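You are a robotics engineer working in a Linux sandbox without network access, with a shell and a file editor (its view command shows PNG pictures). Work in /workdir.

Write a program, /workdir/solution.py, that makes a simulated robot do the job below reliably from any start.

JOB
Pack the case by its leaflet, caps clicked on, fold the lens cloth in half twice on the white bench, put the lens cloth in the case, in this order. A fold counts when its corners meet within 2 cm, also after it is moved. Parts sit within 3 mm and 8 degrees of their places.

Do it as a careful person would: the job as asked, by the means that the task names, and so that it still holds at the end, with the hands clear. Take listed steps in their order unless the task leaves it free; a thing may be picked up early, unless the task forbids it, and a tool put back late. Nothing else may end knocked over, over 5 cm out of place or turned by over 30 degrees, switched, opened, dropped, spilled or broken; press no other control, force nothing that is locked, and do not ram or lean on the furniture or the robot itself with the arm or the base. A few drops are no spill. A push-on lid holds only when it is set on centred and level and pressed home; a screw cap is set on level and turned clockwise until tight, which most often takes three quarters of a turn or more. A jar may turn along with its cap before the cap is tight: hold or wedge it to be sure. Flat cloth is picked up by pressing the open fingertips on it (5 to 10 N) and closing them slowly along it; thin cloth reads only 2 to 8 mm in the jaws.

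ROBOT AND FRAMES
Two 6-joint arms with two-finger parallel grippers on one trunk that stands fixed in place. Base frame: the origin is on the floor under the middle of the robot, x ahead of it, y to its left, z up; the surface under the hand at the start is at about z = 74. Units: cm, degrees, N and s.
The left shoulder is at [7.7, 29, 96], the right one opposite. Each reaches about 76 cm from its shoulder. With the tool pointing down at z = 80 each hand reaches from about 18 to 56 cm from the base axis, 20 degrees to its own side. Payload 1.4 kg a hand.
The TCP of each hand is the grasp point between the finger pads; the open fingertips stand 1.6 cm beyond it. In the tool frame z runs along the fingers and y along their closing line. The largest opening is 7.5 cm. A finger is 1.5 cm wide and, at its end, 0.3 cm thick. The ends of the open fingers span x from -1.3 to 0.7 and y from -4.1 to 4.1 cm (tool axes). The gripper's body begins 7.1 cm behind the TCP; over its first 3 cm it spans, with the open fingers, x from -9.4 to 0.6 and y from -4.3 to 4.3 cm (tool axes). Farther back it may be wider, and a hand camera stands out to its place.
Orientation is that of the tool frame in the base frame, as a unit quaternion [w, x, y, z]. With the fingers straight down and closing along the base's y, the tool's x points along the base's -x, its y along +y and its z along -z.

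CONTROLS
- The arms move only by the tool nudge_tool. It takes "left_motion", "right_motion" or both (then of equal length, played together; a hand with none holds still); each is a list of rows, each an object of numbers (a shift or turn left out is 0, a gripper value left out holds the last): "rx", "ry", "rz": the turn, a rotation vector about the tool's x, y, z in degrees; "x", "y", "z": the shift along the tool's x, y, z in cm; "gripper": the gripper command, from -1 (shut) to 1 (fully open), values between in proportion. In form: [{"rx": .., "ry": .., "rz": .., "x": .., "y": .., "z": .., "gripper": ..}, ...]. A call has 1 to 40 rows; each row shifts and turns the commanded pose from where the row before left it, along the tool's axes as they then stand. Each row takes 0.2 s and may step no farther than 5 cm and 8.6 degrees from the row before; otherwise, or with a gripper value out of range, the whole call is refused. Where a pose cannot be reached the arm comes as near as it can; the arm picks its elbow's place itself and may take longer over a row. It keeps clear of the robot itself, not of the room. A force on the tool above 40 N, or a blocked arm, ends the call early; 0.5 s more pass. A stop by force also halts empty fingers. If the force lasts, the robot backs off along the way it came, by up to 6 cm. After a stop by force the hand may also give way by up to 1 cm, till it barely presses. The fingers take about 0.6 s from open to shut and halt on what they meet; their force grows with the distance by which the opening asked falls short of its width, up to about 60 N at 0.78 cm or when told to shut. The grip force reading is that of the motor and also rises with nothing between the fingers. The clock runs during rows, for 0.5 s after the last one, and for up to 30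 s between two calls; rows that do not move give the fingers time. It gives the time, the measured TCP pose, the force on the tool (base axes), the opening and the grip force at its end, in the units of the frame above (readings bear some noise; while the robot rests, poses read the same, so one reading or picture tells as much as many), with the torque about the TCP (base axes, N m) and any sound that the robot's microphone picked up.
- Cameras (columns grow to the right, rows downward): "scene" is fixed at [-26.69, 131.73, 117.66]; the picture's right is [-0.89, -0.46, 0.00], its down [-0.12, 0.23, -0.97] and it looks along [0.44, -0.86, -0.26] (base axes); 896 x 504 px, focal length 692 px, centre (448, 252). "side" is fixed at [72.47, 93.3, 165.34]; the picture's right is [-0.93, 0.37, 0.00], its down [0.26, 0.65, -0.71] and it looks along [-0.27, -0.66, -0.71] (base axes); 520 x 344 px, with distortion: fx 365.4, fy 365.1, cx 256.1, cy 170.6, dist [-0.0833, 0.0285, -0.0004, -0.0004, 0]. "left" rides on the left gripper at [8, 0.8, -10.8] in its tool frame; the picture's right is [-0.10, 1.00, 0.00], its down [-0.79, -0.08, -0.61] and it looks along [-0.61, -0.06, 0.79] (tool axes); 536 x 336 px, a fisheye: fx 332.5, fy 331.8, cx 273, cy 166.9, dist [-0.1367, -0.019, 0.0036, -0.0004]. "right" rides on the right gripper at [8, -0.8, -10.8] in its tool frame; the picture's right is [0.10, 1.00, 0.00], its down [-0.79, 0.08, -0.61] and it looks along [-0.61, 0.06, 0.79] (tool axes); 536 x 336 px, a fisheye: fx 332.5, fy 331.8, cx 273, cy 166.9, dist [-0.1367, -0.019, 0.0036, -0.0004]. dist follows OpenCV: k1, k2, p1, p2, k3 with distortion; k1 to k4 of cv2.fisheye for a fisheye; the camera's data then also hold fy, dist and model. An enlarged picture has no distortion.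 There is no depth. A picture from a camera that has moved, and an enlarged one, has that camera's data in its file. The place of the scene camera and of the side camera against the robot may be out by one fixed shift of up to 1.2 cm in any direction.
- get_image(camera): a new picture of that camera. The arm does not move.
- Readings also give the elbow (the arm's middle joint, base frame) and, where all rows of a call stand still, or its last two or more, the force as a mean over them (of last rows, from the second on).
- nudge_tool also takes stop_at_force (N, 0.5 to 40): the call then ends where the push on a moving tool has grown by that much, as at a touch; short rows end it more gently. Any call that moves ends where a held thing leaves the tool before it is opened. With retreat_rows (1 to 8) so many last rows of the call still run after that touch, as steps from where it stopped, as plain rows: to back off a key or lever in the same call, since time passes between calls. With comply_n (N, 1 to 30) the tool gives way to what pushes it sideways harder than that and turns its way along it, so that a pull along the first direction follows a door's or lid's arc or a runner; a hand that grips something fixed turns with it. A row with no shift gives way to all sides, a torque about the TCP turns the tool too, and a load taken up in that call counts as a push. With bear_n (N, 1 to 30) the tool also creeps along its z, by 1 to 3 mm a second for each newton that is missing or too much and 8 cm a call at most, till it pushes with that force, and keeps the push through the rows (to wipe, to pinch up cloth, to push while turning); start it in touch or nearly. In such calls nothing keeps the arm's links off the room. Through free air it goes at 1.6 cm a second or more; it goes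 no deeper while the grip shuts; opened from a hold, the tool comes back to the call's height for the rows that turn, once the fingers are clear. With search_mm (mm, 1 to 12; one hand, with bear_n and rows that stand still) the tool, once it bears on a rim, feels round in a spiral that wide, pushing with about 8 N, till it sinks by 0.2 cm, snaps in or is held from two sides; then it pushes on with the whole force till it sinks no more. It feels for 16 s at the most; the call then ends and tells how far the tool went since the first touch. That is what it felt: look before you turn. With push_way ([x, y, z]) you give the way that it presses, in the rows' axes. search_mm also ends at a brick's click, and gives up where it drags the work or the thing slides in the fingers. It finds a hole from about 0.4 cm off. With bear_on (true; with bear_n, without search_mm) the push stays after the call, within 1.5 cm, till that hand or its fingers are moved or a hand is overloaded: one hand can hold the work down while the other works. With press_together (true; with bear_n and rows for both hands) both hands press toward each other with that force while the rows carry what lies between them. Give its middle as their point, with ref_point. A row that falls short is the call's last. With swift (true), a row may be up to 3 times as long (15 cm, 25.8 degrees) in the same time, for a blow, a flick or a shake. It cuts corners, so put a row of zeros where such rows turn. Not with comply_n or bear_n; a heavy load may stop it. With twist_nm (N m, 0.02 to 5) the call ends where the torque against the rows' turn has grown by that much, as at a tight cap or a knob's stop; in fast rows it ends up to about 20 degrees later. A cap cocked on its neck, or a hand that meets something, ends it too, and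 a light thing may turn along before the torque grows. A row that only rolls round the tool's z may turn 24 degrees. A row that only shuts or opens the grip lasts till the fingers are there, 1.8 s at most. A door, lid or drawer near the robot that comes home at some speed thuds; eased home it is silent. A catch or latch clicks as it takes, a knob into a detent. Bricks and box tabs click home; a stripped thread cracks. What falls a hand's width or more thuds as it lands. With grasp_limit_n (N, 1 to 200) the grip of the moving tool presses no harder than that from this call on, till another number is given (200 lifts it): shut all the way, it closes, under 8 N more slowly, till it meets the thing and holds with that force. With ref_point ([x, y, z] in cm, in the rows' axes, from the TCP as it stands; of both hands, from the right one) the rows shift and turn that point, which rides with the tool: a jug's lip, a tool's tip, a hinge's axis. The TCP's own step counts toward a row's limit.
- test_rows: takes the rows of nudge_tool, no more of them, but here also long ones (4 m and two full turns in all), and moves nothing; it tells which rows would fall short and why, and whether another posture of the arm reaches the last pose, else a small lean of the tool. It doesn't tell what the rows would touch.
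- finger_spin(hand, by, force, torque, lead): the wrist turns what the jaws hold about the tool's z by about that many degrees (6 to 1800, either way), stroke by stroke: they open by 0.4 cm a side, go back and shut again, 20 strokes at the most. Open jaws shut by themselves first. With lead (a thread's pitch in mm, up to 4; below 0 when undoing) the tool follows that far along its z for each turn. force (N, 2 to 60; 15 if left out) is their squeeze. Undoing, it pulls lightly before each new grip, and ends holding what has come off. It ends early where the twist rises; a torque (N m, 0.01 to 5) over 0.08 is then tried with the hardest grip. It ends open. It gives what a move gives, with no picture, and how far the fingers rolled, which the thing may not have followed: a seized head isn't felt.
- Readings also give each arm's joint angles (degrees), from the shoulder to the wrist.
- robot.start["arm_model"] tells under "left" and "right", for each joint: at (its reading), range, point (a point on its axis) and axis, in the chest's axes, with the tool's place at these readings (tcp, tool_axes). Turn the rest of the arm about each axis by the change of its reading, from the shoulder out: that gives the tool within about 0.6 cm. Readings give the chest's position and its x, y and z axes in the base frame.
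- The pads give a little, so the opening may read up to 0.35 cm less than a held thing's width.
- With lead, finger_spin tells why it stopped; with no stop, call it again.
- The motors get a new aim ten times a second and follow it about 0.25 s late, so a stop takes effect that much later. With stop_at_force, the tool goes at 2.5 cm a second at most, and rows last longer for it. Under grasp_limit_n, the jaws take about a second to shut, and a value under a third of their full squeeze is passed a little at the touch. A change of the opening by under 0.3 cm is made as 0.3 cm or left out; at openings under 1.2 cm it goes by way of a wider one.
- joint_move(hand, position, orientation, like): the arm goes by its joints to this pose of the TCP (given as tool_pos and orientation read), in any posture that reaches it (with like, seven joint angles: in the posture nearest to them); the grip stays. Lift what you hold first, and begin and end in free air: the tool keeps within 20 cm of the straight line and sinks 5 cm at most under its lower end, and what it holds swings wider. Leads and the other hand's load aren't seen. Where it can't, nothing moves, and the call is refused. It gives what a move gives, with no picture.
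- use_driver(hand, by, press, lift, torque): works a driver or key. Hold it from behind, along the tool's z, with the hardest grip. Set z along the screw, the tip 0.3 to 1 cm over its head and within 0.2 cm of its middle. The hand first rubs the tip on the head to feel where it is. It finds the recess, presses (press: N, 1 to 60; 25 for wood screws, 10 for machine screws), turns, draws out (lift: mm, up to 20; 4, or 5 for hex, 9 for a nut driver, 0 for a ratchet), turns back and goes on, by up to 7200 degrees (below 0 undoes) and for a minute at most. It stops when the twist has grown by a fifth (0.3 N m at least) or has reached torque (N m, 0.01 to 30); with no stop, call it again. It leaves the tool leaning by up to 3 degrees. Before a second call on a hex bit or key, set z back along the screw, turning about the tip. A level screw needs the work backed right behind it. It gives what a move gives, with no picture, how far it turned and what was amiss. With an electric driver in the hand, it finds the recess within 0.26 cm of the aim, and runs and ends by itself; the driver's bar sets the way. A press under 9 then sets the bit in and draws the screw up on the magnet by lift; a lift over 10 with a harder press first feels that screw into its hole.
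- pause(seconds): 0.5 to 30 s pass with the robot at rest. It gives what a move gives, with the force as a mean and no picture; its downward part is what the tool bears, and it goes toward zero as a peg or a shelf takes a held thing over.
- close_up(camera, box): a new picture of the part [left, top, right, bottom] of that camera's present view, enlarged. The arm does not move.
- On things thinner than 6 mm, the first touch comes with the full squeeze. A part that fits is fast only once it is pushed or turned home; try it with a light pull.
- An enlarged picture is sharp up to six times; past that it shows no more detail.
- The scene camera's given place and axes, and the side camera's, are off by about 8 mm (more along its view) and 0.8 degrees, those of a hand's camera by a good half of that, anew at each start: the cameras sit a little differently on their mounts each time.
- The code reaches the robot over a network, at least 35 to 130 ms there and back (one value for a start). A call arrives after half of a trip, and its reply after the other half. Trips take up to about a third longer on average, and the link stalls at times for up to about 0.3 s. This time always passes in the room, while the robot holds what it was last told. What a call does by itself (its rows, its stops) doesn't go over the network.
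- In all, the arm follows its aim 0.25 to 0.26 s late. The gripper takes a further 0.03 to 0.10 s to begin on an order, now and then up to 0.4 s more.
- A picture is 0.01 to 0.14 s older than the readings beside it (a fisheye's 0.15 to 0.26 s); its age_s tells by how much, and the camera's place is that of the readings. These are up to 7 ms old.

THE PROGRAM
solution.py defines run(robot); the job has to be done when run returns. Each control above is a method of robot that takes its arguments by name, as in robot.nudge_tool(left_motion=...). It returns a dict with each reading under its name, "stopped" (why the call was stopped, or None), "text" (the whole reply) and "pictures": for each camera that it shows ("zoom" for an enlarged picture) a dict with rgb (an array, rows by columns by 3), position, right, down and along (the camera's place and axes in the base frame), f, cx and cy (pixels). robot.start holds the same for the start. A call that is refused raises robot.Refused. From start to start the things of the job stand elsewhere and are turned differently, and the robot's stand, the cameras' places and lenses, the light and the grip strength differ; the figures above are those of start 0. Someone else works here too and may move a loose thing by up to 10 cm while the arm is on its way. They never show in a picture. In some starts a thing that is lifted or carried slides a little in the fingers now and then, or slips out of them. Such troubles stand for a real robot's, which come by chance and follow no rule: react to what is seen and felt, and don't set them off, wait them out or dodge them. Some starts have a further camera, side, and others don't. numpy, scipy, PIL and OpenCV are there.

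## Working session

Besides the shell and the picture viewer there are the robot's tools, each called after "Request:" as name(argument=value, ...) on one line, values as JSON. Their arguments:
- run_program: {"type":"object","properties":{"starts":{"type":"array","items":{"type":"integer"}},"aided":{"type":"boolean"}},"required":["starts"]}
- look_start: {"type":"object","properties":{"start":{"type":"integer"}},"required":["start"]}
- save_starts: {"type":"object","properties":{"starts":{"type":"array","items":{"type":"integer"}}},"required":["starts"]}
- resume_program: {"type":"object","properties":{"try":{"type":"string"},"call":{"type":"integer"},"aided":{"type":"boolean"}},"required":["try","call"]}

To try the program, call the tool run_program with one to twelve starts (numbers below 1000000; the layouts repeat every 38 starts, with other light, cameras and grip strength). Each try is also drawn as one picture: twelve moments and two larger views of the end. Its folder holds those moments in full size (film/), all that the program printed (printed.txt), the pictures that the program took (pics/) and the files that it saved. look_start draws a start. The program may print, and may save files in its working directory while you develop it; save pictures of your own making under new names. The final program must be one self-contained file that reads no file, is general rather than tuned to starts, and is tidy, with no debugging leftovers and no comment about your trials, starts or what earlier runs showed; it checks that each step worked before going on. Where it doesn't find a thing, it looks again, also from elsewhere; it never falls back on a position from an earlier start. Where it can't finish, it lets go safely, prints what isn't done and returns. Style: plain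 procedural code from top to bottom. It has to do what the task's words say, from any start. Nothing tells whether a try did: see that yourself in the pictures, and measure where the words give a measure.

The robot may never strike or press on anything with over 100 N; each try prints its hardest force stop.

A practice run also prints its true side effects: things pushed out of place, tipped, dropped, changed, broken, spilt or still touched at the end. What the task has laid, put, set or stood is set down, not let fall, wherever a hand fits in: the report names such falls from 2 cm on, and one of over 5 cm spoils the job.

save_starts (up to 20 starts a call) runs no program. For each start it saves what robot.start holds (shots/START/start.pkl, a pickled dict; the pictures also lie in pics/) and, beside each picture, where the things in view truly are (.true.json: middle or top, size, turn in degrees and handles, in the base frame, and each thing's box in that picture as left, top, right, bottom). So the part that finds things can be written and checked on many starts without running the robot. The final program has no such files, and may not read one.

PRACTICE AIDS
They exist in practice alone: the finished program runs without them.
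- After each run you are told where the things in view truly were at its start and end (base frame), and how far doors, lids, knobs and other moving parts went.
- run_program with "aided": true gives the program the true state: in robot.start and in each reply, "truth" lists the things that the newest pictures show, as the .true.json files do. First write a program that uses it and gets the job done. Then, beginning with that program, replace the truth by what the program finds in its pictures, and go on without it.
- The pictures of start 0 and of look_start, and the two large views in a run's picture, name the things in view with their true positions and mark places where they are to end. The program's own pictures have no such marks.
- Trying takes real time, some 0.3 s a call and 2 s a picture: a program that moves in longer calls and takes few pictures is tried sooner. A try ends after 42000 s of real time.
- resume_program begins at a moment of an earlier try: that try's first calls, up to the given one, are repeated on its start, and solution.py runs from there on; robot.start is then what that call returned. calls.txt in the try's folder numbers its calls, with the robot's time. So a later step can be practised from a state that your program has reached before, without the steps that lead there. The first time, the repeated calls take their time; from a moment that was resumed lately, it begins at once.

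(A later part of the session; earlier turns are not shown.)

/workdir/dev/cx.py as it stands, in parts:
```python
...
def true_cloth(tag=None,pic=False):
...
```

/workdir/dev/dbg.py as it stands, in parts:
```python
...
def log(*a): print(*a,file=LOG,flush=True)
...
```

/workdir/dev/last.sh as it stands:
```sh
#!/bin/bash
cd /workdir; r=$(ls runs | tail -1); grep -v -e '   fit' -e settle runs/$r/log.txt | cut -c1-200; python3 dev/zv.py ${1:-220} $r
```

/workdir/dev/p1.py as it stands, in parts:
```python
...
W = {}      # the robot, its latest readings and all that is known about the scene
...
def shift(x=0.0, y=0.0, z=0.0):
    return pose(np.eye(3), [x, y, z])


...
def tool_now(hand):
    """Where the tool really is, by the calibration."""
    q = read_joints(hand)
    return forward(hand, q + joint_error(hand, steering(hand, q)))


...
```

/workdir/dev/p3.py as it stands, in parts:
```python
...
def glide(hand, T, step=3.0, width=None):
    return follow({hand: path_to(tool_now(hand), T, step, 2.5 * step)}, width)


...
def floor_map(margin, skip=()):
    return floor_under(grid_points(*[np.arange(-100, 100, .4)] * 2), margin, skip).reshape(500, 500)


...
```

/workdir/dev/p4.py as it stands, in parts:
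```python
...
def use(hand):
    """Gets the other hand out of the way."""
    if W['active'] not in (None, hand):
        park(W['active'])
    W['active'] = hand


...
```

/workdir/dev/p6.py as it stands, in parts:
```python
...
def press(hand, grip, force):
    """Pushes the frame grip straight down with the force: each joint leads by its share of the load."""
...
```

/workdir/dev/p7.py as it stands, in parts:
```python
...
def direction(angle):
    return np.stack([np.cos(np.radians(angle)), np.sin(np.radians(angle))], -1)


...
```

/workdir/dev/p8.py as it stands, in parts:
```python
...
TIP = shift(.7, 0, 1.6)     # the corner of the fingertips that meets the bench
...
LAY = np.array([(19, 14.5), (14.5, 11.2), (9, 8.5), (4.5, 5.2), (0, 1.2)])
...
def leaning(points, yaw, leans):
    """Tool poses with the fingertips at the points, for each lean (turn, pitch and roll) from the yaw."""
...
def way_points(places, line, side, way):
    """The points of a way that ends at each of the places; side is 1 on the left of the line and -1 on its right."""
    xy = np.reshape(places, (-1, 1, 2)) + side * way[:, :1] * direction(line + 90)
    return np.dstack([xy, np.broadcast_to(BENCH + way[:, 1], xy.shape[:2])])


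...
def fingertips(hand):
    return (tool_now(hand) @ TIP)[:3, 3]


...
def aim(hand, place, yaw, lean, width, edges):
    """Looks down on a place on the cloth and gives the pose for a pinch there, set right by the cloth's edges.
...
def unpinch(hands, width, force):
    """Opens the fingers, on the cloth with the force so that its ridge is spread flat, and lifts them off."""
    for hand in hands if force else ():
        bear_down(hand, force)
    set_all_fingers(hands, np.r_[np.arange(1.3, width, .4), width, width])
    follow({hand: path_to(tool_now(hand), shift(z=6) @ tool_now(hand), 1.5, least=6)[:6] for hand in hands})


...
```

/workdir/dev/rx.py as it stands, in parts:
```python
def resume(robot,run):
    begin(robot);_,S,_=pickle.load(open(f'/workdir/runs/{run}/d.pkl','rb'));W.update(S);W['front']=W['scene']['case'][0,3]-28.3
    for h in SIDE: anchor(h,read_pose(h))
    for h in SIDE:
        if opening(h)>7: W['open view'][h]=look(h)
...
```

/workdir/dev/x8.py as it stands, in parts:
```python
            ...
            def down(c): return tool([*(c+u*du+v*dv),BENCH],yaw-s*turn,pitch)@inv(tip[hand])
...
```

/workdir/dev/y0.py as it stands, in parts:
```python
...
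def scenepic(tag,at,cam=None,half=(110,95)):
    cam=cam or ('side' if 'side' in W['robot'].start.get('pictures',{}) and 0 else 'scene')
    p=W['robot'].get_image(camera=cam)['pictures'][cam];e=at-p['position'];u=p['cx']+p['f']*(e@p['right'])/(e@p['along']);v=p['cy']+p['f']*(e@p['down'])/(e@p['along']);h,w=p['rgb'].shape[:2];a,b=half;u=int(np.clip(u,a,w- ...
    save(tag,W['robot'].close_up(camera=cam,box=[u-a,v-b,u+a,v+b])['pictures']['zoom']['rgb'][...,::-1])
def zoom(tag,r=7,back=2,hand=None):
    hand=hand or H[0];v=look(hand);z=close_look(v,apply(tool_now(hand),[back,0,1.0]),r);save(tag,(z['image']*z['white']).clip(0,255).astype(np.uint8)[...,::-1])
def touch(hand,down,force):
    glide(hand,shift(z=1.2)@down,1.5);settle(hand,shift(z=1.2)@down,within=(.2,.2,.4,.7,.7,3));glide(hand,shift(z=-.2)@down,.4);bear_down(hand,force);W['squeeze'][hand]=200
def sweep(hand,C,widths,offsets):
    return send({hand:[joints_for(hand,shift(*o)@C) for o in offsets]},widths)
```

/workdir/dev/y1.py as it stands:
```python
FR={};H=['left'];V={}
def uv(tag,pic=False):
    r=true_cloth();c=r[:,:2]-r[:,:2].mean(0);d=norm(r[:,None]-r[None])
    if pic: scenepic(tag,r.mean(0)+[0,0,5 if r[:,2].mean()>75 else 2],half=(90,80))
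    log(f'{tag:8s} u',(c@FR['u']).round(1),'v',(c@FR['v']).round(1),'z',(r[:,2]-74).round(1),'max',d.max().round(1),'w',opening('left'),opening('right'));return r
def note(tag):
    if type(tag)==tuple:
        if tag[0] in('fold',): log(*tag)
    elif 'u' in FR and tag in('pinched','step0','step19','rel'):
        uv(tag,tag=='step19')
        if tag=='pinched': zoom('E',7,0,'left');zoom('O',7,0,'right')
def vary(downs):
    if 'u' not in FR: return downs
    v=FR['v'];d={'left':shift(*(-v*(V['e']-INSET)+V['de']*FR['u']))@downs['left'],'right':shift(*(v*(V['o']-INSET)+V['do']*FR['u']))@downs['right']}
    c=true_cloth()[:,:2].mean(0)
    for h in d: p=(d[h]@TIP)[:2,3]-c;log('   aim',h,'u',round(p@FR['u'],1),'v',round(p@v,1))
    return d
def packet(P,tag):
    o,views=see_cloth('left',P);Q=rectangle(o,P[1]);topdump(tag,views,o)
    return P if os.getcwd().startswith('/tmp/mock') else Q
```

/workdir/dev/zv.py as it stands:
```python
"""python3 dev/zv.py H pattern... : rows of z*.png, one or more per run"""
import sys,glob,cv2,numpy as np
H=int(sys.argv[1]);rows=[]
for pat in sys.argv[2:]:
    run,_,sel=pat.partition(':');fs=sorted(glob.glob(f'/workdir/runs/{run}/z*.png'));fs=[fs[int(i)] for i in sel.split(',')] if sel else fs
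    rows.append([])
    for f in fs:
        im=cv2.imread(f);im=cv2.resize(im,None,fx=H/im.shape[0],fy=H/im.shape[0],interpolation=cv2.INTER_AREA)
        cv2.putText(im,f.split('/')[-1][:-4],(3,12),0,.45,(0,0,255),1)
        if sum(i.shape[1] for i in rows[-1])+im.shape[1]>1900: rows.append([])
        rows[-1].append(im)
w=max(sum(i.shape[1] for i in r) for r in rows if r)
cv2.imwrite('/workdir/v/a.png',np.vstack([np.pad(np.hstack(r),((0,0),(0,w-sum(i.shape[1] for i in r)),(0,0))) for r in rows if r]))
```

View /workdir/runs/037_start4/film.png

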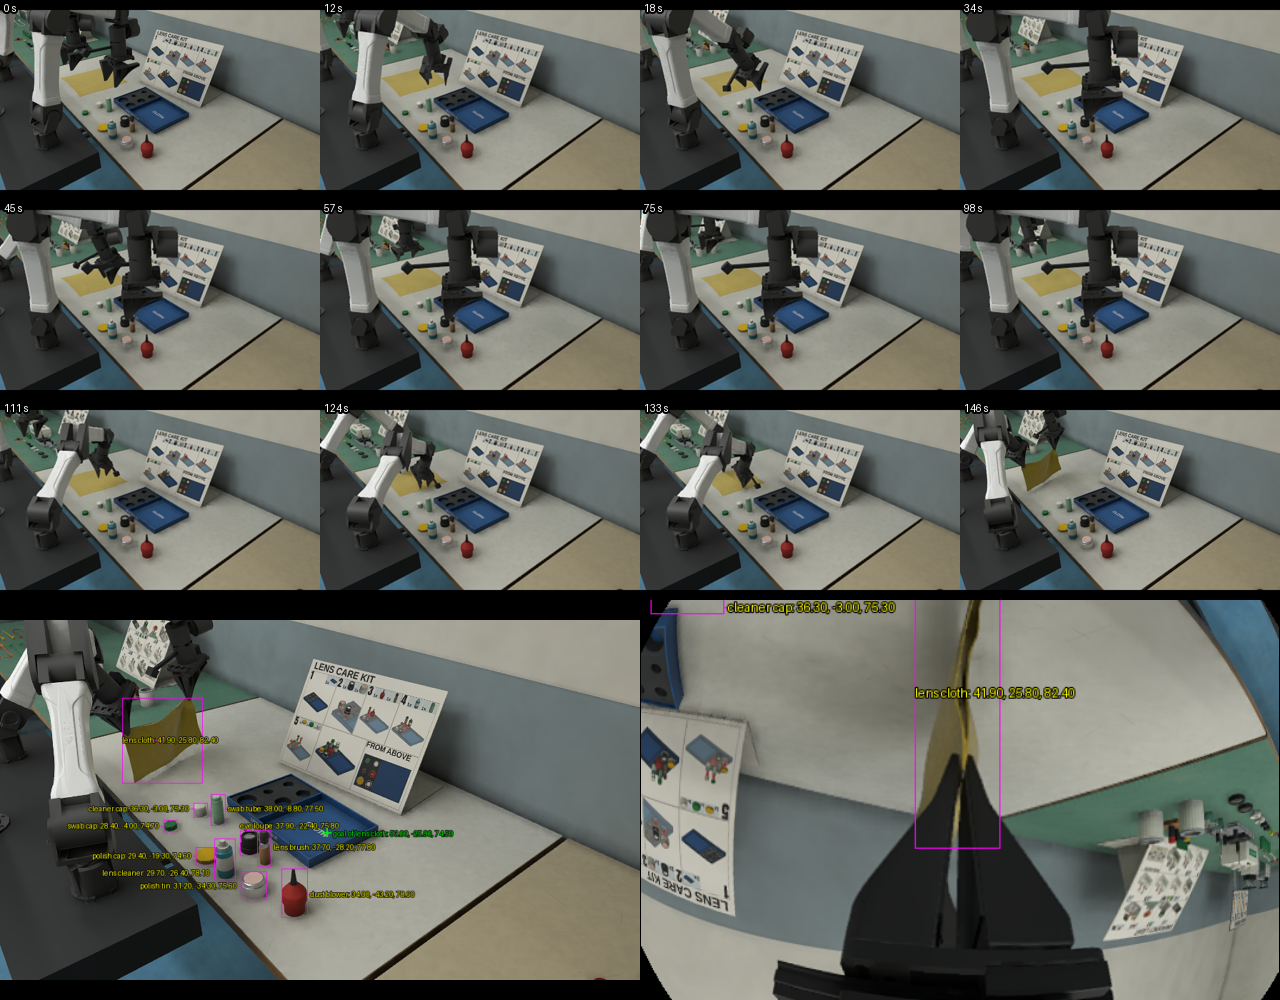

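```bash
cd /workdir/dev; tail -12 ../runs/038_start23/calls.txt; cat > x18.py <<'E'
def asym(h,down,u,width,force,lead,show):
    touch(h,down,force);C=W['command'][h];p0=fingertips(h)
    if show: zoom('touch',6,0,h)
    ws=np.r_[np.arange(width,1.29,-.3),0,0];off=[u*((width-max(w,.6))/2+lead) for w in ws]
    if show: k=len(ws)//2;sweep(h,C,ws[:k],off[:k]);zoom('half',6,0,h);ws,off=ws[k:],off[k:]
    sweep(h,C,ws,off);log('   moved',round((fingertips(h)-p0)[:2]@u,2),'of',(width-.6)/2,'z',round(p0[2]-74,2));press(h,TIP,0)
    if show: zoom('shut',6,0,h)
def run(robot):
    resume(robot,'037_start23');h='right';H[0]=h;W['floor']=floor_map(1.5);W['active']='left';use(h)
    try:
        line=88.7;u=direction(line+90);FR.update(u=u,v=direction(line));r=uv('packet');scenepic('packet',np.array([45,18,75.]),half=(60,40))
        for k,(inset,width,force,roll) in enumerate(((1.0,5,5,0),(1.5,6,5,4),(.5,4,5,4))):
            r=true_cloth()[:,:2].mean(0);edge=r-13.3*u-6.6*FR['v'];place=edge+inset*u
            lean=np.array([0,25,roll]);down=aim(h,place,line,lean,width,((line-90,inset),(line,7.2),(line+180,7.2)))
            log('roll',(down[:3,1]*np.sign(down[:2,1]@u))[2])
            asym(h,down,u,width,force,.4,k<2);uv('regrasp')
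            end=np.array([48.,18.]);glide(h,shift(z=14)@tool_now(h),1.5);uv('up',k==0)
            for P in leaning(way_points(end,line,1,LAY)[0],line,(0,25,0))[:,0]: glide(h,P,1.2)
            uv('laid');unpinch([h],4,0);uv('rel');true_cloth('rel');scenepic('rel',np.array([43,18,75.]),half=(60,40))
    except Exception: log(traceback.format_exc());print('FAILED',traceback.format_exc()[-100:])
E
./mk.sh p1.py p2.py p3.py p4.py p5.py p6.py p7.py p8.py dbg.py cx.py rx.py y0.py y1.py x18.py
```

```text
114 226.7 s nudge_tool
115 226.8 s get_image
116 234.3 s nudge_tool
117 243.1 s nudge_tool
118 243.2 s get_image
119 244.3 s nudge_tool
120 244.4 s get_image
121 245.5 s nudge_tool
122 245.7 s get_image
123 246.8 s nudge_tool
124 246.9 s get_image
125 247.3 s get_image
```

Request:
resume_program(try="038_start23", call=123, aided=true)

```text
start 23: the program ran to its end; ended at 253 s after 8 calls; force stops 0; side effects: none; picture: runs/039_start23/film.png
truly, at the start (base frame, cm): polish tin middle [35.1, -39.2, 75.6], turned 99.0 degrees; eye loupe middle [44.4, -17.0, 75.8], turned 0.0 degrees; lens brush middle [43.0, -9.6, 77.8], turned -24.0 degrees; dust blower middle [37.4, -20.7, 78.6], turned -95.0 degrees; swab tube middle [32.8, -27.6, 77.5], turned -59.0 degrees; lens cleaner middle [43.8, -31.3, 78.1], turned 73.0 degrees; cleaner cap middle [41.1, 3.3, 75.3], turned -56.0 degrees; swab cap middle [33.9, 7.1, 74.7], turned -25.0 degrees; polish cap middle [33.4, -12.1, 74.6], turned 20.0 degrees; lens cloth middle [51.1, 27.5, 74.0], its own corners [[40.8, 45.5, 74.1], [33.4, 18.4, 74.1], [60.6, 10.4, 74.1], [68.1, 37.5, 74.1]], 100% lying open; white bench top [64.0, 3.5, 74.0], turned -90.0 degrees; case top [58.0, -20.9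, 74.5], turned -90.0 degrees; blue case middle [58.0, -14.5, 75.2], turned -90.0 degrees
truly, at the end (base frame, cm): polish tin middle [35.1, -39.2, 75.6], turned 99.0 degrees; eye loupe middle [44.4, -17.0, 75.8], turned 0.0 degrees; lens brush middle [43.0, -9.6, 77.8], turned -24.0 degrees; dust blower middle [37.4, -20.7, 78.6], turned -95.0 degrees; swab tube middle [32.8, -27.6, 77.5], turned -59.0 degrees; lens cleaner middle [43.8, -31.3, 78.1], turned 73.0 degrees; cleaner cap middle [41.1, 3.3, 75.3], turned -56.0 degrees; swab cap middle [33.9, 7.1, 74.7], turned -25.0 degrees; polish cap middle [33.4, -12.1, 74.6], turned 20.0 degrees; lens cloth middle [46.5, 18.7, 74.4], its own corners [[41.0, 25.8, 74.1], [39.8, 25.9, 74.3], [39.2, 26.0, 74.1], [41.4, 25.4, 74.1]], 28% lying open; white bench top [64.0, 3.5, 74.0], turned -90.0 degrees; case top [58.0, -20.9, 74.5], turned -90.0 degrees
FAILED is no free way for the %s hand' % hand)
<run_path>.Trouble: there is no free way for the right hand
```

```bash
cd /workdir; dev/last.sh 310
```

```text
packet   u [-0.6  0.6  1.2 -1.1] v [ 0.   0.1  0.2 -0.4] z [0.1 0.3 0.1 0.1] max 2.3 w 7.5 3.57
Traceback (most recent call last):
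  File "solution.py", line 1733, in run
    lean=np.array([0,25,roll]);down=aim(h,place,line,lean,width,((line-90,inset),(line,7.2),(line+180,7.2)))
                                    ~~~^^^^^^^^^^^^^^^^^^^^^^^^^^^^^^^^^^^^^^^^^^^^^^^^^^^^^^^^^^^^^^^^^^^^^
  File "solution.py", line 1418, in aim
    travel(hand, shift(z=7) @ down, width)
    ~~~~~~^^^^^^^^^^^^^^^^^^^^^^^^^^^^^^^^
  File "solution.py", line 681, in travel
    raise Trouble('there is no free way for the %s hand' % hand)
<run_path>.Trouble: there is no free way for the right hand
```

View /workdir/v/a.png

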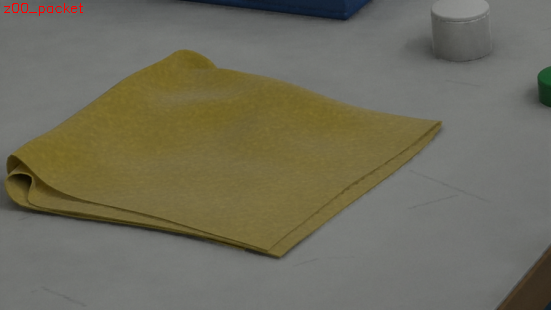

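```bash
cd /workdir/dev; sed -i "s/h='right';H\[0\]=h/h='left';H[0]=h/; s/lean=np.array(\[0,25,roll\]);down=aim(h,place,line,/lean=np.array([0,20,-roll]);down=aim(h,place,line-180,/; s/LAY)\[0\],line,(0,25,0))/LAY)[0],line-180,(0,20,0))/; s/end=np.array(\[48.,18.\])/end=np.array([47.,18.])/" x18.py; ./mk.sh p1.py p2.py p3.py p4.py p5.py p6.py p7.py p8.py dbg.py cx.py rx.py y0.py y1.py x18.py
```

```text
(no output)
```

Request:
resume_program(try="038_start23", call=123, aided=true)

```text
start 23: the program ran to its end; ended at 350 s after 91 calls; force stops 0; side effects: none; picture: runs/040_start23/film.png
truly, at the start (base frame, cm): polish tin middle [35.1, -39.2, 75.6], turned 99.0 degrees; eye loupe middle [44.4, -17.0, 75.8], turned 0.0 degrees; lens brush middle [43.0, -9.6, 77.8], turned -24.0 degrees; dust blower middle [37.4, -20.7, 78.6], turned -95.0 degrees; swab tube middle [32.8, -27.6, 77.5], turned -59.0 degrees; lens cleaner middle [43.8, -31.3, 78.1], turned 73.0 degrees; cleaner cap middle [41.1, 3.3, 75.3], turned -56.0 degrees; swab cap middle [33.9, 7.1, 74.7], turned -25.0 degrees; polish cap middle [33.4, -12.1, 74.6], turned 20.0 degrees; lens cloth middle [51.1, 27.5, 74.0], its own corners [[40.8, 45.5, 74.1], [33.4, 18.4, 74.1], [60.6, 10.4, 74.1], [68.1, 37.5, 74.1]], 100% lying open; white bench top [64.0, 3.5, 74.0], turned -90.0 degrees; case top [58.0, -20.9, 74.5], turned -90.0 degrees; blue case middle [58.0, -14.5, 75.2], turned -90.0 degrees
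truly, at the end (base frame, cm): polish tin middle [35.1, -39.2, 75.6], turned 99.0 degrees; eye loupe middle [44.4, -17.0, 75.8], turned 0.0 degrees; lens brush middle [43.0, -9.6, 77.8], turned -24.0 degrees; dust blower middle [37.4, -20.7, 78.6], turned -95.0 degrees; swab tube middle [32.8, -27.6, 77.5], turned -59.0 degrees; lens cleaner middle [43.8, -31.3, 78.1], turned 73.0 degrees; cleaner cap middle [41.1, 3.3, 75.3], turned -56.0 degrees; swab cap middle [33.9, 7.1, 74.7], turned -25.0 degrees; polish cap middle [33.4, -12.1, 74.6], turned 20.0 degrees; lens cloth middle [43.6, 18.4, 74.5], its own corners [[37.6, 26.1, 74.1], [36.5, 22.2, 74.2], [34.4, 22.8, 74.1], [37.7, 25.7, 74.2]], 27% lying open; white bench top [64.0, 3.5, 74.0], turned -90.0 degrees; case top [58.0, -20.9, 74.5], turned -90.0 degrees; blue case middle [58.0, -14.5, 75.2], turned -90.0 degrees
```

```bash
cd /workdir; dev/last.sh 290
```

```text
packet   u [-0.6  0.6  1.2 -1.1] v [ 0.   0.1  0.2 -0.4] z [0.1 0.3 0.1 0.1] max 2.3 w 7.5 3.57
roll 2.7755575615628914e-17
   moved 0.98 of 2.2 z -0.41
regrasp  u [-0.4 -0.1  1.4 -0.8] v [ 0.1 -0.1  0.2 -0.2] z [0.1 0.3 0.1 0.1] max 2.2 w 0.21 3.57
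up       u [-1.8  0.6  2.1 -0.9] v [ 0.6 -0.1 -0.6  0.1] z [1.6 1.9 0.1 1.9] max 4.4 w 0.21 3.57
laid     u [-0.9 -0.4  2.  -0.7] v [ 1.1 -0.1 -1.   0.1] z [0.1 0.3 0.1 0.1] max 3.6 w 0.21 3.57
rel      u [-1.  -0.2  2.1 -0.8] v [ 1.  -0.1 -1.   0. ] z [0.1 0.2 0.1 0.1] max 3.7 w 4.01 3.57
rel [[36.9, 26.6, 74.1], [36.1, 25.5, 74.2], [33.8, 24.6, 74.1], [36.7, 25.6, 74.1]] open 0.28 top 77.0 gaps [1.  1.4 2.5 3.1]
roll 0.06975647374412527
   moved 1.53 of 2.7 z -0.36
regrasp  u [-1.  -0.3  2.1 -0.8] v [ 1.5 -1.8 -0.4  0.6] z [0.1 0.3 0.1 0.1] max 3.6 w 0.27 3.57
up       u [-2.9  2.   2.  -1.1] v [ 1.5 -1.8 -1.1  1.5] z [2.6 3.8 1.1 3.5] max 6.0 w 0.27 3.57
laid     u [-1.4  0.1  2.4 -1.1] v [ 2.4 -2.3 -1.4  1.3] z [0.1 0.3 0.1 0.1] max 5.4 w 0.27 3.57
rel      u [-1.5  0.2  2.3 -1.1] v [ 2.3 -2.  -1.4  1.2] z [0.1 0.2 0.1 0.1] max 5.3 w 3.97 3.57
rel [[38.6, 26.6, 74.1], [36.8, 22.4, 74.2], [34.7, 23.0, 74.1], [38.2, 25.5, 74.1]] open 0.27 top 77.6 gaps [1.2 4.6 2.2 4.3]
roll 0.06975647374412527
   moved 0.91 of 1.7 z -0.42
regrasp  u [-1.2 -0.1  2.3 -1. ] v [ 2.4 -2.3 -1.3  1.2] z [0.1 0.3 0.1 0.1] max 5.1 w 0.29 3.57
up       u [-3.4  1.2  1.4  0.7] v [ 1.5 -2.  -1.4  1.9] z [2.2 3.5 0.9 3.9] max 5.9 w 0.29 3.57
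laid     u [-1.  -0.   2.2 -1.1] v [ 2.  -2.1 -1.5  1.6] z [0.1 0.3 0.1 0.2] max 4.7 w 0.29 3.57
rel      u [-1.   0.   2.1 -1.1] v [ 1.9 -2.  -1.4  1.5] z [0.1 0.2 0.1 0.2] max 4.6 w 3.99 3.57
rel [[37.6, 26.1, 74.1], [36.5, 22.2, 74.2], [34.4, 22.8, 74.1], [37.7, 25.7, 74.2]] open 0.27 top 77.6 gaps [0.4 4.1 2.2 4.4]
```

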